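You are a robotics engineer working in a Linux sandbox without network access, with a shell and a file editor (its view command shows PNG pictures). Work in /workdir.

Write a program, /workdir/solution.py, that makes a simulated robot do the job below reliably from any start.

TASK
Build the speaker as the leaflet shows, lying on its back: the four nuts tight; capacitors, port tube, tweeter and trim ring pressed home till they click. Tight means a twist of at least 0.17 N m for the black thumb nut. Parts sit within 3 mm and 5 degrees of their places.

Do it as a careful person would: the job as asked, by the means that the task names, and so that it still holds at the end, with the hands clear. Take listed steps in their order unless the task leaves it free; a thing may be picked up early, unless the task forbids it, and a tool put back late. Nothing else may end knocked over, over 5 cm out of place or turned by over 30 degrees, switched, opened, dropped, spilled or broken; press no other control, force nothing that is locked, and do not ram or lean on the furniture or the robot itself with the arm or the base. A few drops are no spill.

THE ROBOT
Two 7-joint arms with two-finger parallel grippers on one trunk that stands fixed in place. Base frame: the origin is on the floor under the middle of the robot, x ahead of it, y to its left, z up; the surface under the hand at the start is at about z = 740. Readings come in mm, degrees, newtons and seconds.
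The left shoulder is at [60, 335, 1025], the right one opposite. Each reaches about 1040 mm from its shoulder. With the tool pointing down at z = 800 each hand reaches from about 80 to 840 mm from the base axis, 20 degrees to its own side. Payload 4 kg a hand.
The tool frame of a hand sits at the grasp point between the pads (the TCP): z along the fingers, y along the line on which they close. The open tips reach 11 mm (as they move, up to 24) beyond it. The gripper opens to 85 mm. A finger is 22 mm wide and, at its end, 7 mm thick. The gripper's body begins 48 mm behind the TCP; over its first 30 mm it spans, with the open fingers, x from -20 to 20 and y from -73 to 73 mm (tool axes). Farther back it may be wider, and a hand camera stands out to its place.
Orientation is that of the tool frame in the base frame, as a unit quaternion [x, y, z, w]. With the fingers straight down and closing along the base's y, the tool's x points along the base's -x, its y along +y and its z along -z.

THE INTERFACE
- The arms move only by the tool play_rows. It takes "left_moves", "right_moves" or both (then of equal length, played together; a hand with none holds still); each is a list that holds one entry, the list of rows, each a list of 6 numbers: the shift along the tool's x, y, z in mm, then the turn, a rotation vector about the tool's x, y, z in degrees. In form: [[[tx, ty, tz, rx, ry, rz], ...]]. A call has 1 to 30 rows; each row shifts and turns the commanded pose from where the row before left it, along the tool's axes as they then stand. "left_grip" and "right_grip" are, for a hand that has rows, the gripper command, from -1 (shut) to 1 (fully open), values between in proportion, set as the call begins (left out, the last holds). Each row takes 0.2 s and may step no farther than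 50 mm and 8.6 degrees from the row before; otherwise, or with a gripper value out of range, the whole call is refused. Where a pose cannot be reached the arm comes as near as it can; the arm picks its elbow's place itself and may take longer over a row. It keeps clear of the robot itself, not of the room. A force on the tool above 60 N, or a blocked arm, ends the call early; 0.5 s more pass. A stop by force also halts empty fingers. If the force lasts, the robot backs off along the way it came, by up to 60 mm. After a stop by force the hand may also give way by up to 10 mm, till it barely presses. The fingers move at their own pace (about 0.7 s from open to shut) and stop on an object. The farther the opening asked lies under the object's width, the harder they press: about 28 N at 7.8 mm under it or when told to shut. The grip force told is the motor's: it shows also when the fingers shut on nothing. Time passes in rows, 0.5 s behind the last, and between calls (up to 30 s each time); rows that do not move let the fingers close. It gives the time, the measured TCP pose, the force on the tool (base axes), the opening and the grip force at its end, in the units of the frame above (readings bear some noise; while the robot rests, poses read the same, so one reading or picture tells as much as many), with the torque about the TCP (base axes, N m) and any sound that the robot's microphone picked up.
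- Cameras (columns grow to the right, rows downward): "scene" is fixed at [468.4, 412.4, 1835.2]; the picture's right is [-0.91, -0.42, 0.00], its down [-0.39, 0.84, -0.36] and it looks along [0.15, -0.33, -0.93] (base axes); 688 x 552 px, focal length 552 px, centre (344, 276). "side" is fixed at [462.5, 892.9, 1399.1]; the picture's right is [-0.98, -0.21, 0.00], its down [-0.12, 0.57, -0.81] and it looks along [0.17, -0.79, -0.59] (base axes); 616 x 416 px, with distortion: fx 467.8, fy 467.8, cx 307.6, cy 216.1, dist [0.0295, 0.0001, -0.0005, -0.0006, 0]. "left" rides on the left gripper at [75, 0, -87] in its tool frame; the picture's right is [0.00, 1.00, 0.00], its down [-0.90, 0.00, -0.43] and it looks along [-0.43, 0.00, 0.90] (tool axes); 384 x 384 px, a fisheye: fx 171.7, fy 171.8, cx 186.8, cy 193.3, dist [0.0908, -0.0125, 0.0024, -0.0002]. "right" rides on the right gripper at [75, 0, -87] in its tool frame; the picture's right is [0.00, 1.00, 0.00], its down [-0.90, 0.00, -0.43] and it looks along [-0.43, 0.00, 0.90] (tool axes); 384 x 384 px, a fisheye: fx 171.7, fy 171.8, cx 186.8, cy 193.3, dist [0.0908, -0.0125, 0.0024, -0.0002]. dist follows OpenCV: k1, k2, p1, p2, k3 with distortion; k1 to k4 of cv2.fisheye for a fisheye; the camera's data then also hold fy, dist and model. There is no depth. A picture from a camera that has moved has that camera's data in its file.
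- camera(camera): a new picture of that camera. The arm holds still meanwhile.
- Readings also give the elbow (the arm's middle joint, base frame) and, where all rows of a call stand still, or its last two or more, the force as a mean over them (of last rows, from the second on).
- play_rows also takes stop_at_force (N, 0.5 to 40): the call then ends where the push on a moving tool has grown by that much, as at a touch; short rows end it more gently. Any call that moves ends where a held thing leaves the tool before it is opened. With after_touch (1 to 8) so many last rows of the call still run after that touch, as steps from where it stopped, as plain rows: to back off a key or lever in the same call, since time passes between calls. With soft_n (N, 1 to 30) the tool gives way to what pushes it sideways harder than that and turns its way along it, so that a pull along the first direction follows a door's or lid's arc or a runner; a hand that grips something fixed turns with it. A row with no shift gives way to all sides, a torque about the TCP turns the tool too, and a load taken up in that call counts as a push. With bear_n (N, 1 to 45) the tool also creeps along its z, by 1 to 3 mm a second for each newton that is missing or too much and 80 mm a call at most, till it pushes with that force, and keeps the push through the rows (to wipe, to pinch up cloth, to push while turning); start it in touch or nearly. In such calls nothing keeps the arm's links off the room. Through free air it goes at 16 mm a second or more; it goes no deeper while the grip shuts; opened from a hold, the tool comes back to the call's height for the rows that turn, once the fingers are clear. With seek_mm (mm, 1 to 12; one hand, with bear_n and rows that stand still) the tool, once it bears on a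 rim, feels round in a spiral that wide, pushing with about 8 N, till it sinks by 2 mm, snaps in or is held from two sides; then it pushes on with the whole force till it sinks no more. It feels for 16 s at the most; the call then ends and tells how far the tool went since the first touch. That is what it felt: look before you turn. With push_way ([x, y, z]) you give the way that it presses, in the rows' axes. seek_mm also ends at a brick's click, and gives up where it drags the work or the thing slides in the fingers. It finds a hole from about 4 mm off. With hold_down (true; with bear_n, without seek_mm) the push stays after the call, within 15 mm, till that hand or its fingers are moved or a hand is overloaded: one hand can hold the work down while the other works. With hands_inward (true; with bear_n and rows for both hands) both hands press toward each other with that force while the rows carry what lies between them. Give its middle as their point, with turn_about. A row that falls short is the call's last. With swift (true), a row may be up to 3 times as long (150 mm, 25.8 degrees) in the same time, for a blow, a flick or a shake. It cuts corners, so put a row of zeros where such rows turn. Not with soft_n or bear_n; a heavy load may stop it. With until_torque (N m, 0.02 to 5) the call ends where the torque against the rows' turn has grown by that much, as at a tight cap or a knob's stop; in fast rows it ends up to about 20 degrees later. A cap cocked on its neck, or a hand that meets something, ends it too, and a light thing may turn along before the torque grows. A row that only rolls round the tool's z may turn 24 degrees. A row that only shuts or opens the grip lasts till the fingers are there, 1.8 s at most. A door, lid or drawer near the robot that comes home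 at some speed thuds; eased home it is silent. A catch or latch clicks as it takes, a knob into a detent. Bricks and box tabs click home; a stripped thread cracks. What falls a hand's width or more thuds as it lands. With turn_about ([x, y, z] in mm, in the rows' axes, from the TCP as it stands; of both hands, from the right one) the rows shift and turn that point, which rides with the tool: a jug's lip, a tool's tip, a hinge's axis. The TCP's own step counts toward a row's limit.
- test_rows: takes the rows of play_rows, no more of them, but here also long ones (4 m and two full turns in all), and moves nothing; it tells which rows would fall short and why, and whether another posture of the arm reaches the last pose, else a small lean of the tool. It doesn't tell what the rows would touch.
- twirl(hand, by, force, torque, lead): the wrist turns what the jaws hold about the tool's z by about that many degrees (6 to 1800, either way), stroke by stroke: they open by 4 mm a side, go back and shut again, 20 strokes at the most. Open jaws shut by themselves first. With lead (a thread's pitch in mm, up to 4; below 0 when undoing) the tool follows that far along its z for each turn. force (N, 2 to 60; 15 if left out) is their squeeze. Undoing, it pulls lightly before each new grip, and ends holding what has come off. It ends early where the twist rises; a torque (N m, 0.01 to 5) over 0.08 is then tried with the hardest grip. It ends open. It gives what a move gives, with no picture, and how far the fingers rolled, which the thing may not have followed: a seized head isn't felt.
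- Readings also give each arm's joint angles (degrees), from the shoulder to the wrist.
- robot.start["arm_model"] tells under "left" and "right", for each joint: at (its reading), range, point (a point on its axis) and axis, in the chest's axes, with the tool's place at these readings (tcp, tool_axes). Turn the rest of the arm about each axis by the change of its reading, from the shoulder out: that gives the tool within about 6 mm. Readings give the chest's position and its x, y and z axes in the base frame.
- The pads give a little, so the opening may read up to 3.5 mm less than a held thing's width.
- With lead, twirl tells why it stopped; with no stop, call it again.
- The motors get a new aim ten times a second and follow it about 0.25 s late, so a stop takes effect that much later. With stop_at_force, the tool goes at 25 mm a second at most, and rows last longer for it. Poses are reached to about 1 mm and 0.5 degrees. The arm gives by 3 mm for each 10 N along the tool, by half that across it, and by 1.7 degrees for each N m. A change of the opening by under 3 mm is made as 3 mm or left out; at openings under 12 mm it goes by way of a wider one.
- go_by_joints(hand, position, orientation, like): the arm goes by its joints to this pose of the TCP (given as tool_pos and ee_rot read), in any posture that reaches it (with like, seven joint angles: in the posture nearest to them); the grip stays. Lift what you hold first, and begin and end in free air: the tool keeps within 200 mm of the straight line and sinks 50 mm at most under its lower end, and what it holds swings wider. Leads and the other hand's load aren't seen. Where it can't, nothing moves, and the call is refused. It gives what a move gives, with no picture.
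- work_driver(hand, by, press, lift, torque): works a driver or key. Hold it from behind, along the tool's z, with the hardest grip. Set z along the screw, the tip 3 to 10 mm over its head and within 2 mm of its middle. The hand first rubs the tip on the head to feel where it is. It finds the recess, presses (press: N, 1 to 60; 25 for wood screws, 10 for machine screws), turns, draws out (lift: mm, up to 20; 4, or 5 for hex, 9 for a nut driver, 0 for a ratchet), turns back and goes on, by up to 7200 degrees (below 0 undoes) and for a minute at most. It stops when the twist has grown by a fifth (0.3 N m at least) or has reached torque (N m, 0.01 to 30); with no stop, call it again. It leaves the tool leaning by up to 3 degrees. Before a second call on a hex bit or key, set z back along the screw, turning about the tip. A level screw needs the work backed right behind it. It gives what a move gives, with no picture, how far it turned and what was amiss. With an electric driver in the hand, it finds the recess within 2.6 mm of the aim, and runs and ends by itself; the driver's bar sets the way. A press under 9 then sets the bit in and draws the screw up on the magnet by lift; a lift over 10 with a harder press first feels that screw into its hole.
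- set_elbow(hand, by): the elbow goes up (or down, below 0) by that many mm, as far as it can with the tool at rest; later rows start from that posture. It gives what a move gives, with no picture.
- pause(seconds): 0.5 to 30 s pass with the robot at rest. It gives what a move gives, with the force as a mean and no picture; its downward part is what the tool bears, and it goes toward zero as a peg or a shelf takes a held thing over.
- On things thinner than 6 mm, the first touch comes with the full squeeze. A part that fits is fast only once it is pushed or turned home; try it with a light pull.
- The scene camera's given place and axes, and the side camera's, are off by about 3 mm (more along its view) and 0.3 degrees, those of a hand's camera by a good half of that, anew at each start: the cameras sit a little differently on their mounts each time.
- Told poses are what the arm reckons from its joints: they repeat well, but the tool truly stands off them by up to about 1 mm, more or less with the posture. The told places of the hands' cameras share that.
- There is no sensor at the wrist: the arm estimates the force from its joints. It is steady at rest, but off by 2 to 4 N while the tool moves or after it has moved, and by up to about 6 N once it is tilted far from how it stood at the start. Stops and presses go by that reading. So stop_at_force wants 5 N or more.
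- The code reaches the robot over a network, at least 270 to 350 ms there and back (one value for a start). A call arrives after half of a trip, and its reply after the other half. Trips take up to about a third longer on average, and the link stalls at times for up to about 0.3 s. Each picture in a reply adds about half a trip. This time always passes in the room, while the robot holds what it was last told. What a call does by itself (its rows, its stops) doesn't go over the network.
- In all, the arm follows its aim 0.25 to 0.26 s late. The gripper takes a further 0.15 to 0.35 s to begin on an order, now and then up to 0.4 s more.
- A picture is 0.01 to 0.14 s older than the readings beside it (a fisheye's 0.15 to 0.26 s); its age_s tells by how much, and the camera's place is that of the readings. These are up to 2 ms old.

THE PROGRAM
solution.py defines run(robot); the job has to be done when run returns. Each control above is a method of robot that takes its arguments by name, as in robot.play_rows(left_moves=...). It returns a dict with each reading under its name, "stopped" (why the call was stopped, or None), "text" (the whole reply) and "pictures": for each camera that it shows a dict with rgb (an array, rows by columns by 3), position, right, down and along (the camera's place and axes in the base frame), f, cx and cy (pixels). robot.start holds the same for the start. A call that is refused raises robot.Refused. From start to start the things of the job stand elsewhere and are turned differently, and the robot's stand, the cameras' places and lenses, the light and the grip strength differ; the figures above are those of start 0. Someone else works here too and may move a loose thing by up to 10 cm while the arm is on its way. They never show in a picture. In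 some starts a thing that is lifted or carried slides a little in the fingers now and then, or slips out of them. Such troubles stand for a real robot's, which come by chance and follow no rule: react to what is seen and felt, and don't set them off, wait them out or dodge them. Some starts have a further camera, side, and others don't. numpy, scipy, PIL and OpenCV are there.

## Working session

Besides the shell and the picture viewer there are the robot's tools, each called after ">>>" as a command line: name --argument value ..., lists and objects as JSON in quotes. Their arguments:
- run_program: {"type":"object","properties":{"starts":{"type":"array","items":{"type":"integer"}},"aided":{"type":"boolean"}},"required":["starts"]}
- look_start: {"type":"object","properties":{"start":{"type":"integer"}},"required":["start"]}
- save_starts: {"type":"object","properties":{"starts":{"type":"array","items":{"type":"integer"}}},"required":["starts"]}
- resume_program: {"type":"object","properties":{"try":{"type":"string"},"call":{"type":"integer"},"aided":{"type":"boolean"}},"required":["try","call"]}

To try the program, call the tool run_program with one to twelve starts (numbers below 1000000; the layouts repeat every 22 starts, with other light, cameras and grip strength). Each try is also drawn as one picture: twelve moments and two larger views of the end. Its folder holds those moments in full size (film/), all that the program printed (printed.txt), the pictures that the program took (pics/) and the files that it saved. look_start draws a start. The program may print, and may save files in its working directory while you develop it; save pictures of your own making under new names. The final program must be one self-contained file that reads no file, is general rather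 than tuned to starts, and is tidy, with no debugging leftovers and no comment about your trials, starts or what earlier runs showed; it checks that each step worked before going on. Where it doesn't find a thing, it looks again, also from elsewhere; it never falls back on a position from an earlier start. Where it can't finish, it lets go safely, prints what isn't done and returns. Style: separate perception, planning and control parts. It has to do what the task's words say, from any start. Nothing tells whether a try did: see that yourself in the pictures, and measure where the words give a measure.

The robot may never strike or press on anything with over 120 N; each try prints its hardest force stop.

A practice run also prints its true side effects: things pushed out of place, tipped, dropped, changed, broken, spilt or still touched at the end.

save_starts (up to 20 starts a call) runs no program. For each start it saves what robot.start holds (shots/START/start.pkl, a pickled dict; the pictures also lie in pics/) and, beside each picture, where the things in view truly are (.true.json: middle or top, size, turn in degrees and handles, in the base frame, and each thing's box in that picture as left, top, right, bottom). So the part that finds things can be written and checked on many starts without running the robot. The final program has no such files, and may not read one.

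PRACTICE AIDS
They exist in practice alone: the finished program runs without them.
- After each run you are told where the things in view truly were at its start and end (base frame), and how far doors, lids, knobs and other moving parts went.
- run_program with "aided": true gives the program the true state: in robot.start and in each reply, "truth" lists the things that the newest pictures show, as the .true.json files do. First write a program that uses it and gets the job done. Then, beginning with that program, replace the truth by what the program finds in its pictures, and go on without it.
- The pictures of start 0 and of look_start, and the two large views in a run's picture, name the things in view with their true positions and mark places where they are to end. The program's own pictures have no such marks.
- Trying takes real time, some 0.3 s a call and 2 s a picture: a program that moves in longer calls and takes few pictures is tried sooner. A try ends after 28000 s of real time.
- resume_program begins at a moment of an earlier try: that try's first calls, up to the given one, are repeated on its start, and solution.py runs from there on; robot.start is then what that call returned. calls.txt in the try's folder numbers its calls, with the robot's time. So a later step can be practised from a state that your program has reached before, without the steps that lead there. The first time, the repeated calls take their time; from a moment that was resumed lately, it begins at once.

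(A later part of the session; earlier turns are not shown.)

```bash
cd /workdir; cat src/2_perception.py
```

```text
# ======================================================================================
# Perception
# ======================================================================================

PAINTS = {'table': (190, 158, 110), 'wood': (190, 153, 104), 'brown': (128, 94, 74), 'grey': (168, 168, 159),
          'green': (44, 100, 61), 'black': (57, 54, 50), 'foam': (100, 99, 97), 'yellow': (175, 138, 42),
          'orange': (205, 115, 52), 'copper': (140, 80, 48), 'white': (235, 230, 206), 'metal': (185, 180, 160),
          'shadow': (35, 30, 28)}
SIDE_TONE = np.array([-0.55, 0.15, 0.3])
LOOK_ALIKES = (('black', 'foam', 'shadow'), ('wood', 'table'))
PAINT_INDEX = {name: k for k, name in enumerate(PAINTS)}
OPPONENTS = np.array([[1 / 3, 1 / 3, 1 / 3], [2, -2, 0], [0.9, 0.9, -1.8]], np.float32)
DARK_LEVEL = 15
FAINT_STEP = 0.14
FEW_EDGES = 15
CONTACT_SHADOW = 0.3
SEEN, PLAIN, FOUND = 0.36, 0.5, 0.78
CLEARLY_BETTER = 0.22
WORK_AREA = ((480, 990), (-560, 620))
SEARCH_AREA = ((480, 1060), (-690, 750))


def tone(rgb):
    """Log brightness, redness and yellowness; light and colour cast only add a constant to them."""
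    return np.log(np.asarray(rgb, np.float32) + DARK_LEVEL) @ OPPONENTS.T


TONES = tone(list(PAINTS.values()))


def sample(image, pixels, how=cv2.INTER_LINEAR):
    pixels = np.asarray(pixels, np.float32)
    if pixels.ndim == 2:
        return sample(image, pixels[None], how)[0]
    return cv2.remap(image, pixels[..., 0], pixels[..., 1], how)


class View:
    """A picture from a hand's fisheye camera."""

    def __init__(self, picture, tool, opening, mount):
        self.rgb = np.asarray(picture['rgb'], np.float32)
        self.focal = np.array([picture['f'], picture['fy']])
        self.centre = np.array([picture['cx'], picture['cy']])
        self.bend = np.r_[picture['dist'][::-1], 1]
        self.told = np.eye(4)
        self.told[:3] = np.transpose([picture[key] for key in ('right', 'down', 'along', 'position')])
        self.tool, self.opening = tool, opening
        self.tones = tone(cv2.GaussianBlur(self.rgb, (0, 0), 0.7))
        self.steps = [cv2.Sobel(self.tones, -1, *order, scale=0.4) for order in ((1, 0), (0, 1))]
        self.odds = None
        self.set_mount(mount)

    def set_mount(self, mount):
        """Takes the camera's offset from its told place, and masks out the hand and the lens's rim."""
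        self.pose = self.told @ mount
        self.eye = self.pose[:3, 3]
        free = np.zeros(self.rgb.shape[:2], np.uint8)
        cv2.circle(free, tuple(int(c) for c in self.centre), int(1.2 * self.focal[0]), 1, -1)
        for points in hand_blocks(self.opening):
            cv2.fillConvexPoly(free, cv2.convexHull(self.project(apply(self.tool, points)).round().astype(np.int32)), 0)
        self.free = cv2.erode(free, np.ones((5, 5)), borderValue=0).astype(np.float32)

    def project(self, points):
        local = (points - self.eye) @ self.pose[:3, :3]
        radius = np.hypot(local[..., 0], local[..., 1]) + 1e-9
        angle = np.minimum(np.arctan2(radius, local[..., 2]), 1.8)
        return local[..., :2] * (angle * np.polyval(self.bend, angle ** 2) / radius)[..., None] * self.focal + self.centre

    def likeness(self, paint):
        """For each pixel, how much it looks like the paint, judged against the table's own colour."""
        if self.odds is None:
            pixels = self.project(table_grid(WORK_AREA, 12, TABLE))
            seen = sample(self.tones, pixels)[sample(self.free, pixels) > 0.9]
            table = np.median(seen, axis=0)
            for _ in range(3):
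                table = np.average(seen, axis=0, weights=np.exp(-20 * length(seen - table) ** 2) + 1e-9)
            off = (self.tones - table + TONES[0])[:, :, None] - TONES
            self.odds = sum(weight * (1 + length((off - shade * SIDE_TONE) / (0.6, 0.35, 0.4)) ** 2) ** -4
                            for shade, weight in ((0, 1), (1, 0.5)))
        alike = next((group for group in LOOK_ALIKES if paint in group), (paint,))
        return (self.odds[..., [PAINT_INDEX[p] for p in alike]].sum(-1) / self.odds.sum(-1)).astype(np.float32)


def table_grid(area, step, z):
    x, y = np.meshgrid(np.arange(*area[0], step), np.arange(*area[1], step), indexing='ij')
    return np.stack([x, y, np.full(x.shape, z)], -1)


def cast(things, eye, rays):
    """What each ray meets first: its distance and the tone that it should have there."""
    depth = (TABLE - eye[2]) / np.minimum(rays[:, 2], -1e-3)
    tones = np.tile(TONES[0], (len(rays), 1))
    for thing in things:
        to_middle = thing.middle - eye
        near = np.flatnonzero(to_middle @ to_middle - (rays @ to_middle) ** 2 < thing.shape.size ** 2 + 1)
        if not len(near):
            continue
        back = inv(thing.pose)
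        local_eye, local_rays, up = apply(back, eye), rays[near] @ back[:3, :3].T, back[:3, 2]
        for solid in thing.shape.solids:
            distance, face = solid.hit(local_eye, local_rays)
            first = distance < depth[near]
            distance, face = distance[first], face[first]
            lit = abs(up[[2, 0, 0, 1]][face]) * (face != 1)
            if solid.round:
                outward = unit((local_eye + distance[:, None] * local_rays[first])[:, :2] - solid.at)
                lit = np.where(face == 2, np.maximum(outward @ up[:2], 0), lit)
            paints = np.where(face == 1, PAINT_INDEX[solid.bore or solid.paint], PAINT_INDEX[solid.paint])
            depth[near[first]] = distance
            tones[near[first]] = TONES[paints] + np.outer(1 - lit, SIDE_TONE) * (solid.paint != 'black')
    return depth, tones


class Relief:
    """How high things stand over each spot of the table, widened by a margin."""
    STEP = 4
    AREA = ((380, 1080), (-700, 760))

    def __init__(self, things, margin):
        grid = table_grid(self.AREA, self.STEP, TABLE)
        eye = np.array([700, 0, 1e5])
        rays = unit(grid - eye).reshape(-1, 3)
        tops = (eye[2] + cast(things, eye, rays)[0] * rays[:, 2]).reshape(grid.shape[:2])
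        width = 2 * int(np.ceil(margin / self.STEP)) + 1
        self.tops = cv2.dilate(tops, cv2.getStructuringElement(cv2.MORPH_ELLIPSE, (width, width)))

    def under(self, points):
        cells = ((points[..., :2] - [a[0] for a in self.AREA]) / self.STEP).round().astype(int)
        cells = np.clip(cells, 0, np.array(self.tops.shape) - 1)
        return self.tops[cells[..., 0], cells[..., 1]]


class Outline:
    """The edges of a thing that a view should show, with the change of tone expected across each."""
    PROBES = np.arange(-1.75, 1.8, 0.5)

    def __init__(self, thing, view, scene):
        pose, eye, self.view = thing.pose, view.eye, view
        scene = [thing] + [t for t in scene if t is not thing]
        edges = np.vstack([s.edges(apply(inv(pose), eye)) for s in thing.shape.solids if s.exact])
        points, along = apply(pose, edges[:, :3]), edges[:, 3:] @ pose[:3, :3].T
        shown = cast(scene, eye, unit(points - eye))[0] > length(points - eye) - 0.3
        shown &= sample(view.free, view.project(points)) > 0.9
        points, along = points[shown], along[shown]
        pixels, reach = view.project(points), length(points - eye)
        across = unit(np.cross(points - eye, along))
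        extents = (view.project(points + 0.01 * along) - pixels) / 0.01
        normals = unit(extents)[:, ::-1] * (1, -1)
        gain = ((view.project(points + 0.05 * across) - pixels) * normals).sum(1, keepdims=True) / 0.05
        normals, gain = normals * np.sign(gain), abs(gain) + 1e-6
        probes = points + self.PROBES[:, None, None] * across / gain
        depth, tones = cast(scene, eye, unit(probes - eye).reshape(-1, 3))
        steps = np.diff(tones.reshape(probes.shape), axis=0)
        places = self.PROBES[1:, None] - 0.25
        blend = np.exp(-0.5 * (places / 1.3) ** 2)
        contrast = (steps * blend[..., None]).sum(0)
        shares = np.maximum((steps * unit(contrast)).sum(-1), 0) * blend
        keep = (shares[len(shares) // 2] > np.maximum(0.05, 0.35 * shares.sum(0)))
        keep &= depth.reshape(probes.shape[:2])[2:-2].min(0) > 0.9 * reach
        pull = (shares * places).sum(0) / (shares.sum(0) + 1e-9)
        self.points, self.pixels = points[keep], (pixels + pull[:, None] * normals)[keep]
        self.normals, self.gain, self.contrast = normals[keep], (across * gain)[keep], unit(contrast)[keep]
        self.weights = np.minimum(length(extents) / 2, 1)[keep]
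        self.doubt = np.interp(length(contrast), [0.2, 0.7, 1.1], [0.9, 0.4, 0.2])[keep]

    def __len__(self):
        return len(self.points)

    def strength(self, steps):
        """How much of the changes of tone (..., edge, 3) is of the expected sort."""
        return np.maximum((steps * self.contrast).sum(-1), self.doubt * length(steps))

    def support(self, pixels):
        """How well the picture bears out each edge (0 to 1) if it lies at these pixels."""
        right, down = (sample(step, pixels) for step in self.view.steps)
        steps = right * self.normals[:, :1] + down * self.normals[:, 1:]
        return self.strength(steps) ** 2 / ((right ** 2 + down ** 2).sum(-1) + FAINT_STEP ** 2)

    def offsets(self, span):
        """For each edge, how many pixels along its normal the picture has it, and a weight for that."""
        along = np.arange(-span - 1.5, span + 1.51, 0.25)
        lines = sample(self.view.rgb, self.pixels + along[:, None, None] * self.normals, cv2.INTER_CUBIC)
        lines = cv2.sepFilter2D(lines, -1, np.ones(1), cv2.getGaussianKernel(13, 2.2))
        steps = 6 * (lines[2:] - lines[:-2]) / (lines.mean(0) + DARK_LEVEL) @ OPPONENTS.T
        strength, along = self.strength(steps), along[2:-2]
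        before, here, after = strength[:-2], strength[1:-1], strength[2:]
        merit = ((here >= before) & (here > after)) * np.sqrt(here) * np.exp(-0.7 * (along[:, None] / span) ** 2)
        best = merit.argmax(0), np.arange(len(self))
        a, b, c = before[best], here[best], after[best]
        between = np.clip(0.5 * (a - c) / (a - 2 * b + c - 1e-9), -1, 1)
        clear = (merit[best] > 0) * b ** 2 / (b ** 2 + (2 * FAINT_STEP) ** 2)
        return along[best[0]] + 0.25 * between, self.weights * clear

    def slopes(self, pivot):
        """Pixels that each edge moves along its normal per unit of a twist about the pivot."""
        return np.c_[self.gain, np.radians(np.cross(self.points - pivot, self.gain))]


def outlines(thing, views, scene):
    return [o for o in (Outline(thing, view, scene) for view in views) if len(o) >= 4]


def match(thing, views, scene):
    """How well the pictures show the thing at its pose, from 0 to 1."""
    seen = outlines(thing, views, scene)
    return sum(o.support(o.pixels) @ o.weights for o in seen) / (sum(o.weights.sum() for o in seen) + 1)


def exactness(thing, views, scene):
    """Like match, but it counts only edges that lie just where they should."""
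    seen = outlines(thing, views, scene)
    borne = sum(weights @ np.exp(-offsets ** 2) for offsets, weights in (o.offsets(2) for o in seen))
    return borne / (sum(o.weights.sum() for o in seen) + FEW_EDGES)


def resemblance(thing, views, scene):
    """How well the thing accounts for what the pictures show beyond the rest of the scene: a correlation."""
    scores = []
    for view in views:
        sight = thing.middle - view.eye
        pixel = max(length(sight) / view.focal[0], thing.shape.size / 35)
        steps = np.arange(-1, 1, 1 / (thing.shape.size / pixel + 6)) * (thing.shape.size + 6 * pixel)
        across = unit(np.cross(sight, view.pose[:3, 0]))
        points = thing.middle + steps[:, None, None] * across + steps[:, None] * unit(np.cross(sight, across))
        rays, pixels = unit(points - view.eye).reshape(-1, 3), view.project(points)
        (far, bare), (near, full) = cast(scene, view.eye, rays), cast(scene + [thing], view.eye, rays)
        full[:, 0] -= CONTACT_SHADOW * (near == far) * np.exp(-thing.distance(view.eye + far[:, None] * rays) / 3)
        bare, full = (cv2.GaussianBlur(tones.reshape(points.shape), (0, 0), 1) for tones in (bare, full))
        own = (near < far).reshape(points.shape[:2]).astype(np.uint8)
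        patch = (cv2.dilate(own, np.ones((11, 11))) > 0) & (sample(view.free, pixels) > 0.9)
        if own[patch].sum() > 30:
            a, b = (d[patch] - d[patch].mean(0) for d in (full - bare, sample(view.tones, pixels) - bare))
            scores.append((unit(a.ravel()) @ unit(b.ravel()), own[patch].sum()))
    scores = np.reshape(scores, (-1, 2))
    return scores[:, 0] @ scores[:, 1] / (scores[:, 1].sum() + 30)


def sweep(thing, views, scene, twists, pivot):
    """Moves the thing by that one of the twists which the pictures bear out best."""
    turns = Rotation.from_rotvec(twists[:, 3:], degrees=True).as_matrix()
    total = -1e-3 * length(twists)
    for outline in outlines(thing, views, scene):
        moved = (outline.points - pivot) @ turns.transpose(0, 2, 1) + pivot + twists[:, None, :3]
        pixels = outline.view.project(moved)
        total += (outline.support(pixels) * sample(outline.view.free, pixels)) @ outline.weights
    thing.pose = twisted(thing.pose, twists[total.argmax()], pivot)


def robust_step(slopes, offsets, weights, so_far, span):
    """A least-squares step that ignores stray edges; each unknown has a prior of unit spread."""
    step = np.zeros(len(so_far))
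    for scale in np.geomspace(span, max(0.3, span / 6), 8):
        trust = 10 * weights / (1 + ((offsets - slopes @ step) / scale) ** 2) ** 2
        step = np.linalg.solve((slopes.T * trust) @ slopes + np.eye(len(step)), slopes.T @ (trust * offsets) - so_far)
    return step


def refine(thing, views, scene, freedom, pivot=None, spans=(2.5, 1.5, 1.2)):
    """Fits the pose to the pictures. The rows of freedom are the twists by which it may well be off."""
    pivot = thing.middle if pivot is None else pivot
    start, amounts = thing.pose, np.zeros(len(freedom))
    for span in spans:
        seen = outlines(thing, views, scene)
        if not seen:
            break
        slopes = np.vstack([o.slopes(pivot) for o in seen]) @ freedom.T
        offsets, weights = np.hstack([o.offsets(span) for o in seen])
        amounts += robust_step(slopes, offsets, weights, amounts, span)
        thing.pose = twisted(start, amounts @ freedom, pivot)
    return match(thing, views, scene)


def leeway(flat, rise=0.0, tilt=0.0, spin=0.0):
    return np.diag([flat, flat, rise, tilt, tilt, spin])


def looks_round(thing):
    return thing.shape.repeats == 0 and abs(thing.pose[2, 2]) > 0.98


def track(thing, views, scene, within, rise=0.0, tilt=0.0):
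    """Finds a thing that lies within so many mm of its pose; gives the match."""
    steps = np.linspace(-within, within, 2 * int(min(within, 8)) + 1)
    swing = 0 if looks_round(thing) else np.degrees(within / max(thing.shape.radius, 30))
    spins = np.linspace(-swing, swing, 7 if swing else 1)
    sweep(thing, views, scene, np.array([(x, y, 0, 0, 0, a) for x, y, a in product(steps, steps, spins)]), thing.middle)
    return refine(thing, views, scene, leeway(3, rise, tilt, swing))


def settle_way_round(thing, views, scene):
    """Turns a nearly symmetrical thing end for end if the pictures show it better so."""
    fits = []
    for pose in (thing.pose, thing.pose @ turn(z=180)):
        thing.pose = pose
        fits.append((track(thing, views, scene, 2), thing.pose))
    thing.pose = max(fits, key=lambda fit: fit[0])[1]


def calibrate_mount(cabinet, views, scene):
    """The offset of a camera from its told place, from pictures of the cabinet at several rolls of the hand."""
    spread, freedom = np.array([2, 2, 2.5, 0.2, 0.2, 0.2]), leeway(5, spin=3)
    start, pivot, amounts = cabinet.pose, cabinet.middle, np.zeros(12)
    for span in (9, 7, 5, 3, 2, 1.5, 1.2):
        seen = outlines(cabinet, views, scene)
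        of_mount = np.vstack([-o.slopes(o.view.eye) @ np.kron(np.eye(2), o.view.pose[:3, :3]) for o in seen])
        slopes = np.c_[of_mount * spread, np.vstack([o.slopes(pivot) for o in seen]) @ freedom.T]
        amounts += robust_step(slopes, *np.hstack([o.offsets(span) for o in seen]), amounts, span)
        cabinet.pose = twisted(start, amounts[6:] @ freedom, pivot)
        mount = twisted(np.eye(4), amounts[:6] * spread, np.zeros(3))
        for view in views:
            view.set_mount(mount)
    return mount


def grain(image, floor):
    """Edges as complex numbers: twice their direction as the angle, their clearness as the size."""
    x, y = (cv2.Sobel(image, -1, *order, scale=0.4).reshape(*image.shape[:2], -1) for order in ((0, 1), (1, 0)))
    return ((x + 1j * y) ** 2).sum(-1) / ((x * x + y * y).sum(-1) + floor ** 2)


def top_view(paint, grid, views, scene):
    """How much the points of a grid look like the paint, and the edges there, over all views that show them."""
    colour, edges, cover = 0, 0, 0.3
    for view in views:
        pixels, sights = view.project(grid), grid[1::3, 1::3] - view.eye
        depth = cast(scene, view.eye, unit(sights).reshape(-1, 3))[0].reshape(sights.shape[:2])
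        shown = cv2.resize((depth > length(sights) - 1).astype(np.float32), grid.shape[1::-1])
        weight = cv2.erode(sample(view.free, pixels), np.ones((3, 3))) * shown * unit(view.eye - grid)[..., 2] ** 2
        likeness = sample(view.likeness(paint), pixels)
        plain = cv2.erode(likeness, np.ones((3, 3))) if paint == 'wood' else 1
        colour = colour + weight * likeness
        edges = edges + weight * plain * grain(sample(view.tones, pixels), FAINT_STEP)
        cover = cover + weight
    return colour / cover, edges / cover


def propose(shape, rest, views, scene, area, ground):
    """Likely poses, best first, of a shape that rests in a given way on the ground (a height for each point)."""
    upright = abs(rest[2, 2]) > 0.9
    level = apply(rest, [0, 0, shape.level if upright else shape.height / 2])[2]
    step = float(np.clip(shape.size / 25, 1.5, 4))
    grid = table_grid(area, step, 0.0)
    grid[..., 2] = ground(grid) + level
    half = int(shape.size / step) + 5
    padded = [fft.next_fast_len(n + 2 * half) for n in grid.shape[:2]]

    def spectrum(image):
        return fft.fft2(image.astype(np.complex64), padded)

    colour, edges = map(spectrum, top_view(shape.paint, grid, views, scene))
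    patch = table_grid([(-half * step, (half + 0.5) * step)] * 2, step, level)
    sweep_to = 1 if upright and not shape.repeats else 360 / max(shape.repeats, 1)
    best, spin = np.full(grid.shape[:2], -1.0, np.float32), np.zeros(grid.shape[:2])
    for angle in np.arange(0, sweep_to, np.degrees(2 * step / shape.size)):
        local = apply(inv(turn(z=angle) @ rest), patch)
        inside = np.any([s.distance(local) < 0 for s in shape.solids if s.paint == shape.paint], 0).astype(np.float32)
        around = (cv2.dilate(inside, np.ones((7, 7))) - inside) * (shape.paint != 'wood')
        rim = grain(cv2.GaussianBlur(inside, (0, 0), 0.6), 2.0)
        answer = edges * spectrum(rim / abs(rim).sum()).conj()
        answer += colour * spectrum(inside / inside.sum() - around / max(around.sum(), 1)).conj()
        score = np.roll(fft.ifft2(answer).real, (half, half), (0, 1))[:len(best), :best.shape[1]]
        spin[score > best], best = angle, np.maximum(best, score)
    peaks = np.argwhere(best >= cv2.dilate(best, np.ones((7, 7))))
    peaks = peaks[np.argsort(-best[tuple(peaks.T)])[:60]]
    return [(best[i, j], shift(*grid[i, j] - level * UP) @ turn(z=spin[i, j]) @ rest) for i, j in peaks]


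def detect(kind, views, scene, count, ground, area=WORK_AREA, attitude=np.eye(4)):
    """The likeliest things of a kind that are not in the scene yet, as (merit, thing), best first."""
    shape, found = SHAPES[kind], []
    for score, pose in propose(shape, shape.resting(attitude), views, scene, area, ground):
        thing = Thing(kind, pose)
        if all(thing.overlap(other) < (9 if other.kind == 'pad' else 3) for other in scene + [t for _, t in found]):
            found.append((track(thing, views, scene, 3) + score / 2, thing))
        if len(found) == count + 3:
            break
    return sorted(found, key=lambda f: -f[0])[:count]


def around(spot, within):
    return [(centre - within, centre + within) for centre in spot[:2]]


def search(kind, views, scene, area, grounds):
    """Where a thing may lie in any of its rests, on the table or on something, as (merit, thing), best first."""
    found = [(merit + resemblance(thing, views, scene), thing) for rest, ground in product(SHAPES[kind].rests, grounds)
             for merit, thing in detect(kind, views, scene, 3, ground, area, rest)]
    return sorted(found, key=lambda f: -f[0])


def guesses(thing, views, scene):
    """The few places where a lost thing most likely is, as things, best first."""
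    grounds = lambda _: TABLE, Relief(scene, min(0.6 * thing.shape.size, 20)).under
    found, kept = search(thing.kind, views, scene, SEARCH_AREA, grounds), []
    for hunch in (Thing(thing.kind, pose) for pose in thing.haunts):
        found.append((1.5 * track(hunch, views, scene, 3) + resemblance(hunch, views, scene), hunch))
    for merit, guess in sorted(found, key=lambda f: length(f[1].middle - thing.middle) / 800 - f[0]):
        if all(length((guess.middle - other.middle)[:2]) > guess.shape.size for other in kept):
            kept.append(guess)
            if len(kept) < 4: print('  guess', round(merit, 2), guess.middle.round(), round(guess.tilt))  # DEV
    return kept[:3]


def propped(thing, views, scene):
    """The thing at the pose that fits best if it need not lie level, but may lean on something."""
    leaning, dice = Thing(thing.kind, thing.pose), np.random.default_rng(0)
    tilt = min(25, 600 / thing.shape.size)
    twists = dice.normal(size=(3000, 6)) * (3, 3, 0, tilt, tilt, 3)
    turns = Rotation.from_rotvec(twists[:, 3:], degrees=True).as_matrix()
    points = thing.points - thing.middle
    twists[:, 2] = points[:, 2].min() - (turns[:, 2] @ points.T).min(1) + np.maximum(dice.normal(0, 6, len(twists)), 0)
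    for share in (0.4, 0.2, 0):
        sweep(leaning, views, scene, twists, leaning.middle)
        refine(leaning, views, scene, leeway(3, 3, 5, 5), spans=(4, 2.5, 1.5))
        twists = np.vstack([np.zeros(6), share * dice.normal(size=(600, 6)) * (4, 4, 6, tilt, tilt, 6)])
    return leaning


def examine(guess, haunts, views, scene):
    """How a thing lies near a guessed place, by close views from all sides: (merit, thing)."""
    def rated(thing):
        return exactness(thing, views, scene) + resemblance(thing, views, scene) / 2, thing

    foot = guess.points[:, 2].min()
    area = around(guess.middle, guess.shape.size + 25)
    things = [guess] + [thing for _, thing in search(guess.kind, views, scene, area, (lambda _: TABLE, lambda _: foot))[:6]]
    things += [Thing(t.kind, twisted(t.pose, np.array([0, 0, 0, 0, 0, 180]), t.middle)) for t in things if not looks_round(t)]
    things += [Thing(guess.kind, pose) for pose in haunts if length((pose - guess.pose)[:2, 3]) < 40]
    for thing in things:
        track(thing, views, scene, 4)
    level = sorted(map(rated, things), key=lambda f: -f[0])
    each_rest = {thing.rest: thing for _, thing in level[::-1]}
    leaning = max((rated(propped(thing, views, scene)) for thing in each_rest.values()), key=lambda f: f[0])
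    print('  examine', *['%.2f %s t%d |' % (m, t.middle.round(), t.tilt) for m, t in [level[0], *map(rated, each_rest.values()), leaning]])  # DEV
    return leaning if leaning[0] > level[0][0] + 0.07 else level[0]


def track_load(part, view, scene, tool, opening):
    """Finds how a held part sits in the fingers, where it may have slid or swung."""
    x, y, z, none = *tool[:3, :3].T, np.zeros(3)
    pivot = apply(tool, [0, 0, fingertip(opening) - 6])
    freedom = np.array([np.r_[0.4 * x, none], np.r_[0.3 * y, none], np.r_[0.6 * UP, none],
                        np.r_[none, 0.7 * y], np.r_[none, 0.5 * x], np.r_[none, UP * bool(part.shape.repeats)]])
    before = part.pose
    if refine(part, [view], scene, freedom, pivot) < SEEN:
        part.pose = before
    steady, merit = part.pose, exactness(part, [view], scene)
    print('  load', part.kind, round(merit, 2), (part.pose - before)[:3, 3].round(1))  # DEV
    part.pose = before
    slips = product(range(-4, 15), range(-9, 10), np.arange(-35, 35.1, 2.5))
    sweep(part, [view], scene, np.array([np.r_[out * x + down * z, swing * y] for down, out, swing in slips]), pivot)
    refine(part, [view], scene, 2 * freedom, pivot)
    if exactness(part, [view], scene) < merit + CLEARLY_BETTER:
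        part.pose = steady
    else: print('  slid', part.kind, round(merit, 2), round(exactness(part, [view], scene), 2), (part.pose - before)[:3, 3].round(1), turn_of(part.pose @ inv(before)).round(1))  # DEV


class Bench:
    """The things on the table, as far as they have been found."""

    def __init__(self):
        self.things, self.fitted = [], []

    def first(self, kind):
        return next(t for t in self.things if t.kind == kind)

    def without(self, *things):
        return [t for t in self.things if t not in things]

    @property
    def work(self):
        """The part of the speaker that shows best from above."""
        cabinet = self.first('cabinet')
        return next((t for t in self.things if t.kind == 'baffle' and t.host is cabinet), cabinet)

    def move_work(self, pose):
        """Puts the whole speaker so that its topmost part has this pose."""
        cabinet = self.first('cabinet')
        cabinet.pose = pose @ inv(self.work.pose) @ cabinet.pose

    def track_work(self, view):
        """Updates the speaker's pose; False if the picture does not show it near there."""
        work, cabinet = self.work, self.first('cabinet')
        cabinet.pose = shift(*cabinet.pose[:2, 3], TABLE) @ turn(z=azimuth(cabinet.pose[:, 0]))
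        before = work.pose
        seen = track(work, [view], self.things, 6, 0.6, 0.1) > SEEN
        found, work.pose = work.pose, before
        if seen:
            self.move_work(found)
        return seen

    def take_stock(self, views):
        """Adds the parts of the kit that the views show; gives the kinds that are still missing."""
        missing = []
        for kind, count in KIT:
            count -= sum(t.kind == kind for t in self.things)
            if not count:
                continue
            foot = TABLE + STAND_HEIGHT * (kind == 'baffle')
            found = [t for merit, t in detect(kind, views, self.things, count, lambda _: foot) if merit > FOUND]
            self.things += found
            missing += [kind] * (count - len(found))
            if found and kind == 'baffle':
                self.things.append(Thing('stand', found[0].pose @ shift(z=-STAND_HEIGHT)))
            if found and kind == 'holder':
                self.things += [Thing('dowel', shift(*place), found[0]) for place in HOLDER_PLACES]
        return missing
```

```bash
cd /workdir; cat src/3_planning.py
```

```text
# ======================================================================================
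# Planning
# ======================================================================================

@dataclass(frozen=True)
class Hold:
    """How a part is handled."""
    point: tuple  # where the fingertips reach, in its frame
    headings: tuple  # the ways the hand may face there; None for any
    leans: tuple  # of the hand, in order of liking
    width: float  # openings: on the part,
    gape: float  # before taking it,
    release: float  # after letting go,
    stance: float  # and for pressing on it
    top: float  # the level that is pressed on
    waist: float  # the level at which it is pinched when it has toppled
    entry: float  # heights over its seat: where it first meets the work,
    drop: float = 0.0  # and where it is let go


LEANS = (10, 18, 26, 34, 42)
HOLDS = {
    'board': Hold((*POST, 3.5), (180, 150, 210), (0, 10, 20, 30), 8, 26, 18, 0, 20.3, 12, 14),
    'capacitor': Hold((0, 0, 10), None, (0, *LEANS), 16, 32, 24, 0, 24, 13, 8.3),
    'coil': Hold((0, 0, 2.5), None, (0, *LEANS), 31.5, 46, 37, 14, 16, 8, 19),
    'pad': Hold((0, 0, 12), (0, 180), (6, 14, 22, 30), 19, 48, 36, 12, 23.3, 12.5, 8, 1),
    'brace': Hold((0, 0, 4), (90, 270), (10, 0, 20, 30), 12, 28, 22, 0, 30, 15, 35),
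    'dowel': Hold((0, 0, 12), None, LEANS, 8, 22, 16, 0, 30, 17, 20, 9.5),
    'baffle': Hold((5.7, 0, 1.2), (90, 270), (0, 10, 20), 37, 50, 48, 12, 12, 6, 20),
    'nut': Hold((0, 0, 2.5), None, (0, 10, 20, 30), 23.5, 36, 32, 12, 14, 8, 8),
    'tweeter': Hold((0, 0, 15), None, LEANS, 51.4, 68, 60, 32, 32, 27.5, 23, 9.5),
    'port': Hold((0, 0, 33), None, LEANS, 39, 56, 48, 24, 54.5, 49.5, 45, 13.5),
    'woofer': Hold((0, 0, 43), None, LEANS, 22, 40, 34, 0, 67, 54, 44.5),
    'ring': Hold((0, -52.8, 1.5), None, (0, *LEANS), 15, 32, 22, 85, 12, 6, 4.5, 3),
}
ALOFT = TABLE + 240
FOAM_GIVE = 12
RING_CHORD = 13  # off its middle by this much, the open fingertips stand on the ring's ridge
CAMERA = np.array([75.0, 0.0, -87.0])
CAMERA_HOUSING = np.array(list(product(np.linspace(40, 100, 5), np.linspace(-35, 35, 6), (-76, -100, -125))))
WRIST = np.array([(*turn(z=angle)[:2, 0] * 48, z) for angle in range(0, 360, 20) for z in range(-150, -360, -15)])
BULK = np.array([(100, 0, -76), (-37, 0, -68), (-48, 0, -150)])  # the corners that come lowest when the hand leans


def pointing(heading, lean=0.0):
    """The tool pointing down, its camera toward the heading and its fingers leaning that way."""
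    return turn(z=heading) @ turn(x=180) @ turn(y=lean)


def heading_of(tool):
    return azimuth(tool[:3, 1]) + 90


def leans_far(tool):
    return not -5 < np.degrees(np.arcsin(tool[2, 0])) < 45


@lru_cache(64)
def hand_points(opening):
    return np.vstack(hand_blocks(opening) + [CAMERA_HOUSING, WRIST])


def clearance(points, things):
    """The least distance of the points from the table and the things, up to 20 mm."""
    least = min(20.0, 4 * (points[:, 2].min() - TABLE))
    for thing in things:
        if least < 0:
            break
        near = points[length(points - thing.middle) < thing.shape.size + least]
        if len(near):
            least = min(least, thing.distance(near).min())
    return least


class Reach:
    """What one arm can reach."""

    def __init__(self, start, side):
        model = start['arm_model'][side]
        joints = np.array(model['point'])
        self.shoulder = start['chest position'] + joints[1] @ np.array(start['chest axes'])
        self.forearm = length(joints[5] - joints[3])
        self.span = length(joints[3] - joints[1]) + self.forearm
        self.hand = length(model['tcp'] - joints[5])
        self.outward = np.sign(self.shoulder[1])

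    def to_wrist(self, tool):
        return apply(tool, [0, 0, -self.hand]) - self.shoulder

    def spare(self, tool):
        return self.span - length(self.to_wrist(tool))

    def roll(self, tool):
        """The heading of the hand from the line of the arm; the wrist cannot roll through 180."""
        return wrap(heading_of(tool) - azimuth(self.to_wrist(tool)))

    def bend(self, tool):
        """The angle between the forearm and the hand, with the elbow up."""
        away = self.to_wrist(tool)
        cosine = (away @ away + self.forearm ** 2 - (self.span - self.forearm) ** 2) / (2 * length(away) * self.forearm)
        return angle_between(apply(turn(*np.degrees(np.arccos(cosine)) * unit(np.cross(UP, away))), away), tool[:3, 2])

    def allows(self, tool, lift=0.0):
        """Whether the hand can be there and rise by the lift, with an easy wrist and off the other arm's side."""
        lifted = shift(z=lift) @ tool
        return (8 < self.spare(tool) < self.span - 330 and self.spare(lifted) > 4
                and abs(self.roll(tool)) < (135 if leans_far(tool) else 152)
                and self.bend(tool) > 25 and self.bend(lifted) < 112
                and min(apply(tool, [[0, 0, 0], [0, 0, -self.hand]])[:, 1] * self.outward) > -230)

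    def drawn_in(self, tool, spare):
        """The pose, moved level toward the shoulder if need be to have that much reach to spare."""
        away = self.to_wrist(tool)
        excess = length(away[:2]) - np.sqrt(max((self.span - spare) ** 2 - away[2] ** 2, 0))
        return shift(*-max(excess, 0) * unit(away[:2])) @ tool

    def between(self, start, end, shares):
        """Poses on the straight way between two, with the wrist rolling the way that it can."""
        ends = []
        for tool in (start, end):
            heading = azimuth(self.to_wrist(tool)) + self.roll(tool)
            ends.append(np.r_[tool[:3, 3], heading, turn_of(inv(pointing(heading)) @ tool)])
        blends = ends[0] + np.outer(shares, ends[1] - ends[0])
        return [shift(*b[:3]) @ pointing(b[3]) @ turn(*b[4:]) for b in blends]


def effort(poses, pace):
    """For each pose of a path, how many rows it takes to get there."""
    steps = [inv(a) @ b for a, b in zip(poses, poses[1:])]
    return np.cumsum([0] + [max(length(s[:3, 3]) / pace, length(turn_of(s)) / 8, 1e-6) for s in steps])


def straight_path(reach, start, end, pace):
    count = int(np.ceil(effort(reach.between(start, end, np.linspace(0, 1, 9)), pace)[-1]))
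    return reach.between(start, end, np.arange(1, count + 1) / count)


def clear_path(reach, start, end, body, relief, headroom, floor, pace):
    """A path up, across and down on which the body (points in the tool frame) stays over the relief."""
    shares = np.linspace(0, 1, 61)
    poses = reach.between(start, end, shares)
    need = []
    for pose in poses:
        points = apply(pose, body)
        need.append(pose[2, 3] + (np.maximum(relief.under(points) + headroom, floor) - points[:, 2]).max())
    run = length((end - start)[:2, 3]) + length(turn_of(inv(start) @ end))
    need = np.maximum(need, min(start[2, 3], end[2, 3]))
    need = np.minimum(np.maximum.accumulate(np.maximum(need, start[2, 3])),
                      np.maximum.accumulate(np.maximum(need, end[2, 3])[::-1])[::-1])
    need[0], need[-1] = max(need[0], start[2, 3]), max(need[-1], end[2, 3])
    heights = (need - np.maximum(run * abs(shares[:, None] - shares) - 10, 0)).max(1)

    def lifted(at):
        return [reach.drawn_in(shift(z=z - pose[2, 3]) @ pose, 2)
                for pose, z in zip(reach.between(start, end, at), np.interp(at, shares, heights))]

    rows = effort(lifted(shares), pace)
    across = lifted(np.interp(np.linspace(0, rows[-1], int(np.ceil(rows[-1])) + 1), rows, shares))
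    up = straight_path(reach, start, across[0], 0.7 * pace) if across[0][2, 3] > start[2, 3] + 0.01 else []
    down = straight_path(reach, across[-1], end, 0.7 * pace) if across[-1][2, 3] > end[2, 3] + 0.01 else []
    return up + across[1:] + across[-1:] * bool(down) + down


def grasps(part):
    """Ways to hold an upright part: the tool's pose in its frame, and how little that way is liked."""
    hold = HOLDS[part.kind]
    for (rank, lean), heading in product(enumerate(hold.leans), hold.headings or range(0, 360, 15)):
        corner = shift(z=11 * np.sin(np.radians(lean)))
        at = shift(*hold.point) @ turn(z=heading) if hold.headings else turn(z=heading) @ shift(*hold.point)
        yield corner @ at @ pointing(0, lean) @ shift(z=-fingertip(hold.width)), rank


def pinches(part, rest):
    """Ways to pinch a toppled part that let the hand lay it down in one of its rests, the best liked first.

    Each is: how little it is liked, the hold, the tool's pose in the part's frame, and the twin of the rest it ends in."""
    hold, shape, found = HOLDS[part.kind], part.shape, []
    lying, resting = shift(z=-part.points[:, 2].min()) @ part.pose, shape.resting(shape.rests[rest])
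    across = shift(z=hold.waist) @ turn(z=hold.headings[0] if hold.headings else 0)
    endwise = replace(hold, width=shape.height - FOAM_GIVE * (part.kind == 'pad'), gape=shape.height + 14, release=shape.height + 8)
    ways = [(hold, twin @ across) for twin in shape.twins]
    if shape.repeats or rest == part.rest:
        ways += [(endwise, shift(z=shape.height / 2) @ turn(x=90 * s)) for s in SIGNS]
    for hold, line in ways:
        slant = abs((lying @ line)[2, 1])
        if slant > 0.55:
            continue
        if rest == part.rest:
            twins = [max(shape.twins, key=lambda t: (resting @ t)[2, :3] @ lying[2, :3])]
        else:
            level = (t for t in shape.twins if abs((resting @ t @ line)[2, 1]) < 0.01)
            twins = {tuple((resting @ t)[2].round(2)): t for t in level}.values()
        tips = [(11 * s, (hold.gape / 2 + 7) * t, fingertip(hold.width)) for s in SIGNS for t in SIGNS]
        for twin, angle in product(twins, range(0, 360, 10)):
            frames = [pose @ line @ turn(y=angle) for pose in (lying, resting @ twin)]
            flatness = 1 + max(frame[2, 2] for frame in frames)
            for aside, depth in product(range(-8, 9, 2), (2, 4, 7, 11)) if flatness < 0.7 else ():
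                offset = shift(aside, 0, depth - fingertip(hold.width))
                if all(apply(f @ offset, tips)[:, 2].min() > 0.3 and apply(f @ offset, BULK)[:, 2].min() > 10 for f in frames):
                    rank = 10 / min(depth, 11 - abs(aside)) + 8 * slant + 4 * flatness
                    found.append((rank, hold, line @ turn(y=angle) @ offset, twin))
    return sorted(found, key=lambda pinch: pinch[0])


def spins(pose, count=24):
    """The pose turned all round the upright line through its origin."""
    return [twisted(pose, np.array([0, 0, 0, 0, 0, 360 * k / count]), pose[:3, 3]) for k in range(count)]


@dataclass
class Move:
    """An arm takes a part with a grasp (the tool in the part's frame) and brings it to a goal."""
    arm: object
    hold: Hold
    grasp: np.ndarray
    goal: np.ndarray


class Planner:
    """Chooses arms and poses for what stands on the bench."""

    def __init__(self, arms, bench):
        self.arms, self.bench = arms, bench
        self.table = None
        self.whim = 0.0  # the roll of the wrist that is liked best; it is varied after a setback

    def mark_table(self):
        """The table surely reaches as far as the kit is spread on it."""
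        self.table = cv2.convexHull(np.vstack([t.points[:, :2] for t in self.bench.things]).astype(np.float32))

    def awkwardness(self, arm, tool, points, things, lift, roll=0.0):
        """A cost for having the hand (its points) at a pose; infinite where it cannot be."""
        if not arm.reach.allows(tool, lift):
            return np.inf
        room = clearance(apply(tool, points), things)
        if room < 0:
            return np.inf
        return 12 / (room + 1.5) + abs(arm.reach.roll(tool) - roll - self.whim) / 90 + max(0, 25 - arm.reach.spare(tool)) / 12

    def easiest(self, arms, tools, opening, things, lift, roll=0.0):
        """The cost, arm and pose of the least awkward of these poses."""
        points = hand_points(opening)
        return min(((self.awkwardness(arm, tool, points, things, lift, roll) + arm.parked / 2, arm, tool)
                    for arm, tool in product(arms, tools)), key=lambda option: option[0])

    def path(self, arm, goal, opening):
        body = np.vstack([hand_points(round(arm.opening)), hand_points(opening)])
        relief = Relief(self.bench.without(arm.load), 14)
        if not arm.load:
            return clear_path(arm.reach, arm.aim, goal, body, relief, 20, TABLE + 80, 46)
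        body = np.vstack([body, apply(arm.load.local, arm.load.shape.points)])
        return clear_path(arm.reach, arm.aim, goal, body, relief, 20, TABLE + 45, 36)

    @staticmethod
    def aloft(arm, tool):
        """An upright pose high over the given one."""
        return arm.reach.drawn_in(shift(*tool[:2, 3], ALOFT) @ pointing(heading_of(tool)), 20)

    def viewpoint(self, eye, arms):
        """An arm and a pose that bring its camera to this place, or as near it as can be, looking down."""
        tools = [shift(*eye) @ pointing(heading, 20) @ shift(*-CAMERA) for heading in range(0, 360, 30)]
        arm, tool = min(product(arms, tools), key=lambda o: (
            abs(o[0].reach.roll(o[1])) + 90 * o[0].parked + 2 * max(0, 20 - o[0].reach.spare(o[1]))))
        return arm, arm.reach.drawn_in(tool, 15)

    def raised(self, tool, opening, gap=12):
        """The pose, lifted if need be so that the hand is that far over all that stands under it."""
        hand = apply(tool, hand_points(opening))
        return shift(z=max((Relief(self.bench.things, 4).under(hand) + gap - hand[:, 2]).max(), 0)) @ tool

    def approach(self, arm, goal):
        """A short path to a pose nearby and lower down: straight if there is room, else across and then down."""
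        paths = [straight_path(arm.reach, arm.aim, goal, pace) for pace in (8, 30)]
        hand = np.vstack([apply(pose, hand_points(round(arm.opening))) for pose in paths[0]])
        if clearance(hand, self.bench.things) > 3:
            return paths[1]
        corner = shift(z=arm.aim[2, 3] - goal[2, 3]) @ goal
        return straight_path(arm.reach, arm.aim, corner, 30) + [corner] + straight_path(arm.reach, corner, goal, 20)

    def circle(self, arm, spot, height):
        """Poses over a spot that show it from four sides."""
        headings = azimuth(spot - arm.reach.shoulder) + arm.reach.outward * np.array([120, 40, -40, -120])
        tools = (arm.reach.drawn_in(shift(*spot[:2], height) @ pointing(heading), 25) for heading in headings)
        return [arm.reach.drawn_in(self.raised(tool, 85, 25), 10) for tool in tools]

    def placing(self, arm, part, hold, grasp, goals, drop=0.0):
        """The cost and the goal of the easiest way to set down a part that is held with this grasp."""
        cost, _, tool = self.easiest([arm], [shift(z=drop) @ goal @ grasp for goal in goals], hold.release,
                                     self.bench.without(part), max(TABLE + 120 - goals[0][2, 3], 30), 60 * (part.kind == 'nut'))
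        return cost, shift(z=-drop) @ tool @ inv(grasp)

    def can_place(self, arm, goal, most, drop=0.0):
        """Whether the hand can make up for how its load has swung in the fingers, by so many degrees at most."""
        part, move = arm.load, arm.move
        swing = length(turn_of(part.local @ move.grasp))
        return swing < 3 or swing < most and self.placing(arm, part, move.hold, inv(part.local), [goal], drop)[0] < np.inf

    def move(self, part, goals, drop=0.0, square=False):
        """The easiest move of an upright part to one of the goals, or None. A square grasp has the tool along its axis."""
        hold, others = HOLDS[part.kind], self.bench.without(part)
        points = np.vstack([hand_points(hold.width), hand_points(hold.gape)])
        least, best, placings = np.inf, None, {}
        for (grasp, rank), arm in product(grasps(part), self.arms):
            if rank >= least or (square and grasp[2, 2] > -0.999):
                continue
            cost = rank + self.awkwardness(arm, part.pose @ grasp, points, others, 70)
            if cost >= least:
                continue
            key = arm, (grasp if hold.headings else grasp[2]).round(2).tobytes()
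            if key not in placings:
                extra, goal = self.placing(arm, part, hold, grasp, goals, drop)
                placings[key] = extra, goal @ grasp
            if cost + placings[key][0] < least:
                least, best = cost + placings[key][0], Move(arm, hold, grasp, placings[key][1] @ inv(grasp))
        return best

    def seating(self, part, seat):
        """A move that takes the part straight to its seat, or None."""
        if part.kind == 'pad':  # It goes in tilted, so that the gripper's linkage clears the wall beside it.
            cabinet = self.bench.first('cabinet').pose
            side = np.sign(apply(inv(cabinet), seat[:3, 3])[1])
            seat = twisted(seat, np.r_[0, 0, 2, 8 * side * cabinet[:3, 0]], seat[:3, 3])
        goals = [seat @ spin for spin in spins(np.eye(4), part.shape.repeats or 24)]
        return self.move(part, goals, HOLDS[part.kind].drop, square=part.kind == 'nut')

    def free_spots(self, part, toward, wish):
        """Places on the table with room for the part; first those on its way that have the wished room to spare."""
        grid, others = table_grid(WORK_AREA, 25, TABLE).reshape(-1, 3), self.bench.without(part)
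        grid = grid[Relief(others, 0).under(grid) < TABLE + 1]
        room = np.min([length(grid[:, None, :2] - t.points[:, :2]).min(1) for t in others], axis=0) - part.shape.size
        inland = np.array([cv2.pointPolygonTest(self.table, tuple(spot[:2]), True) for spot in grid])
        cost = length(grid - part.middle) + length(grid - toward) + 8 * np.maximum(wish - room, 0)
        return [grid[k] for k in np.argsort(cost) if room[k] > 8 and inland[k] > 35]

    def relay(self, part, seat):
        """A move to a place on the table from which the part can go straight to its seat, or None."""
        start = part.local
        for spot in self.free_spots(part, seat[:3, 3], 35)[:40]:
            goals = []
            for goal in spins(shift(*spot), 6 if part.shape.repeats else 1):
                part.pose = goal
                if self.seating(part, seat):
                    goals += [goal] if part.shape.repeats else spins(goal)
            part.local = start
            move = goals and self.move(part, goals)
            if move:
                return move
        return None

    def takings(self, part, options):
        """Those of the pinches that an arm can make, each as its cost, the arm and the pinch."""
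        others = self.bench.without(part)
        for pinch, arm in product(options, self.arms):
            rank, hold, grasp, _ = pinch
            cost = rank + self.awkwardness(arm, part.pose @ grasp, hand_points(hold.gape), others, 90)
            if cost < np.inf and clearance(apply(part.pose @ grasp, hand_points(hold.gape)), [part]) > 0:
                yield cost, arm, pinch

    def handy_poses(self, part, rest):
        """Poses on the table in one of the part's rests from which it can be brought nearer to upright."""
        spots, start, resting = [], part.local, part.shape.resting(part.shape.rests[rest])
        for spot in self.free_spots(part, self.bench.work.middle, 70):
            if len(spots) < 24 and all(length(spot - other) > 45 for other in spots):
                spots.append(spot)
        poses = [spun @ resting for spot in spots for spun in spins(shift(*spot), 12)]
        if not rest:
            return poses
        part.pose, handy = resting, []
        onward = pinches(part, rest - 1)
        for pose in poses:
            part.pose = pose
            if any(self.takings(part, onward[::len(onward) // 40 + 1])):
                handy.append(pose)
        part.local = start
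        return handy

    def righting(self, part):
        """A move that brings a toppled part nearer to upright, or else lays it down more handily, or None."""
        for rest in range(max(part.rest - 1, 0), part.rest + 1):
            least, best, poses = np.inf, None, self.handy_poses(part, rest)
            for cost, arm, (rank, hold, grasp, twin) in islice(self.takings(part, pinches(part, rest)), 150 * bool(poses)):
                if rank + 2 > least:
                    break
                if cost < least:
                    extra, goal = self.placing(arm, part, hold, grasp, [pose @ twin for pose in poses])
                    if cost + extra < least:
                        least, best = cost + extra, Move(arm, hold, grasp, goal)
            if best:
                return best
        return None

    def press(self, part, attempt):
        """An arm and a pose whose fingertips rest on the part; further attempts face other ways."""
        hold = HOLDS[part.kind]
        ring = part.kind == 'ring'
        spot = apply(part.pose, [*((0, 0) if ring else hold.point[:2]), hold.top])
        tools = [shift(*spot) @ pointing(heading, lean) @ shift(RING_CHORD * ring * (-1) ** attempt + 11 * bool(lean), 0, -fingertip(hold.stance))
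                 for lean in (0, 8, 16) for heading in range(0, 360, 15)]
        for count in (24, 48, 72):
            cost, arm, tool = self.easiest(self.arms, tools[:count], hold.stance, self.bench.without(part),
                                           max(TABLE + 120 - spot[2], 30), (0, 90, -60, 45)[attempt % 4])
            if cost < np.inf:
                return arm, tool
        return None

    def pull(self):
        """The least shift of the speaker that lets an upright hand reach every stud, or None."""
        cabinet = self.bench.first('cabinet')
        around = [t for t in self.bench.without(cabinet) if t not in self.bench.fitted]
        for offset in sorted(product(range(-120, 41, 4), range(-100, 101, 4)), key=length):
            pose = shift(*offset) @ cabinet.pose
            spare = min(max(arm.reach.spare(pose @ shift(*at, 150) @ pointing(0)) for arm in self.arms) for at in STUDS)
            if offset == (0, 0) and spare > 7:
                return None
            if spare > 12 and clearance(apply(shift(z=5) @ pose, cabinet.shape.points), around) > 6:
                return shift(*offset)
        return None
```

```bash
cd /workdir; cat src/4_control.py
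```

```text
# ======================================================================================
# Control
# ======================================================================================

STILL = [0.0] * 6
TOUCH_FORCE = 5
EASY_POSTURE = [10, 45, 0, 75, 0, 60, 0]
GIVE = 0.85  # mm by which the commanded pose sinks below the tool for each newton that it bears on


class Setback(Exception):
    """A step did not go as planned; it may be tried again."""


class Lost(Setback):
    """A thing has to be looked for again."""

    def __init__(self, thing, trouble='is not where it should be'):
        super().__init__(f'the {thing.kind} {trouble}')
        self.thing = thing


class Arm:
    """One arm with its gripper and camera. pose is where the tool is, aim where it was told to be."""

    def __init__(self, robot, side):
        self.robot, self.side = robot, side
        self.reach = Reach(robot.start, side)
        self.mount = np.eye(4)
        self.load = self.move = self.taken_from = None
        self.parked = self.clicked = self.tangled = False
        self.read(robot.start)
        self.aim = self.pose

    def ask(self, control, **arguments):
        try:
            reply = getattr(self.robot, control)(**arguments)
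        except self.robot.Refused as refusal:
            self.aim = self.pose
            raise Setback(f'the robot refused: {refusal}') from refusal
        self.clicked |= any(sound in str(reply.get('heard')) for sound in ('snap', 'click'))
        return reply

    def read(self, reply):
        self.pose = shift(*reply[self.side + '_tool_pos'])
        self.pose[:3, :3] = Rotation.from_quat(reply[self.side + '_ee_rot']).as_matrix()
        self.force = np.array(reply[self.side + '_force'])
        self.opening = reply[self.side + '_opening']
        self.stopped = reply.get('stopped') or ''

    def play(self, rows, opening=None, **options):
        if opening is not None:
            options[self.side + '_grip'] = float(opening / 42.5 - 1)
        for k in range(0, len(rows), 30):
            options[self.side + '_moves'] = [np.array(rows[k:k + 30], float).tolist()]
            self.read(self.ask('play_rows', **options))
            if self.stopped:
                self.aim = self.pose
                break
        if self.load and ('left the tool' in self.stopped or self.opening < 3):
            raise Lost(self.unload(None))

    def unload(self, host):
        part, self.load = self.load, None
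        part.ride_on(host)
        return part

    def follow(self, poses, settle=0, **options):
        steps = [inv(a) @ b for a, b in zip([self.aim] + poses, poses)]
        self.aim = poses[-1]
        self.play([np.r_[s[:3, 3], turn_of(s)] for s in steps] + [STILL] * settle, **options)

    def miss(self, goal):
        return length((self.pose - goal)[:3, 3]) + 2 * length(turn_of(inv(goal) @ self.pose))

    def go_along(self, poses, opening=None):
        """Moves through free air and checks that the tool got there."""
        self.follow(poses, settle=2, opening=opening)
        if self.stopped:
            raise Setback(f'the {self.side} arm was stopped on its way')
        if 3 < self.miss(poses[-1]) < 40:
            self.aim = self.pose
            self.follow(straight_path(self.reach, self.aim, poses[-1], 20), settle=2)
        if self.miss(poses[-1]) > 6:
            self.aim, self.tangled = self.pose, True
            raise Setback(f'the {self.side} arm fell short')
        self.aim = self.reach.between(self.aim, self.pose, [0.5])[0]

    def go(self, goal, pace=30, opening=None):
        self.go_along(straight_path(self.reach, self.aim, goal, pace), opening)

    def feel_down(self, goal, pace=3, force=TOUCH_FORCE, up=UP):
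        """Lines up over the goal and goes down to it; True if it touched something first."""
        over = shift(*up * max(self.aim[2, 3] - goal[2, 3] - 1, 0) / up[2]) @ goal
        path = straight_path(self.reach, self.aim, over, pace) + straight_path(self.reach, over, goal, pace)
        self.follow(path, stop_at_force=force)
        return bool(self.stopped)

    def rise(self, height):
        """Straight up, by as much of the height as the arm can reach."""
        while height > 10 and self.reach.spare(shift(z=height) @ self.pose) < 2:
            height -= 5
        self.follow(straight_path(self.reach, self.aim, shift(z=height) @ self.pose, 48), settle=2)
        self.aim = self.pose

    def grip(self, opening):
        self.play([STILL], opening)

    def bear(self, force, rows=(STILL,) * 10, **options):
        """Presses straight down while it plays the rows."""
        self.play(rows, bear_n=force, push_way=(-self.aim[2, :3]).tolist(), **options)
        if not self.stopped:
            self.aim = shift(z=-GIVE * max(self.force[2], 0)) @ self.pose

    def seek(self, force, width):
        """Feels round for the hole that the held part stands on the rim of, and presses it in."""
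        self.bear(force, [STILL] * 2, seek_mm=width)

    def jiggle(self, radius):
        """Rubs once round a small circle with a light push, keeping the hand's bearing."""
        ring = [(0, 0, 0), *(radius * turn(z=angle)[:3, 0] for angle in range(0, 361, 30)), (0, 0, 0)]
        self.bear(TOUCH_FORCE, [np.r_[step @ self.aim[:3, :3], 0, 0, 0] for step in np.diff(ring, axis=0)] + [STILL] * 8)

    def roll(self, angle, lead):
        """Turns what is held about the tool's axis, following a thread."""
        count = int(abs(angle) / 20)
        self.follow([self.aim @ shift(z=lead * a / 360) @ turn(z=a) for a in np.linspace(0, angle, count + 1)[1:]])

    def twirl(self, **options):
        """Turns a nut stroke by stroke; gives how far the fingers rolled."""
        reply = self.ask('twirl', hand=self.side, **options)
        self.read(reply)
        self.aim = self.pose
        return reply['fingers rolled']

    def swing_to(self, goal):
        """Goes to a pose in free air by the joints, into an easy posture."""
        self.tangled = False
        self.read(self.ask('go_by_joints', hand=self.side, position=goal[:3, 3].tolist(), like=EASY_POSTURE,
                           orientation=Rotation.from_matrix(goal[:3, :3]).as_quat().tolist()))
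        self.aim = self.pose

    def look(self):
        return View(self.ask('camera', camera=self.side)['pictures'][self.side], self.pose, self.opening, self.mount)
```

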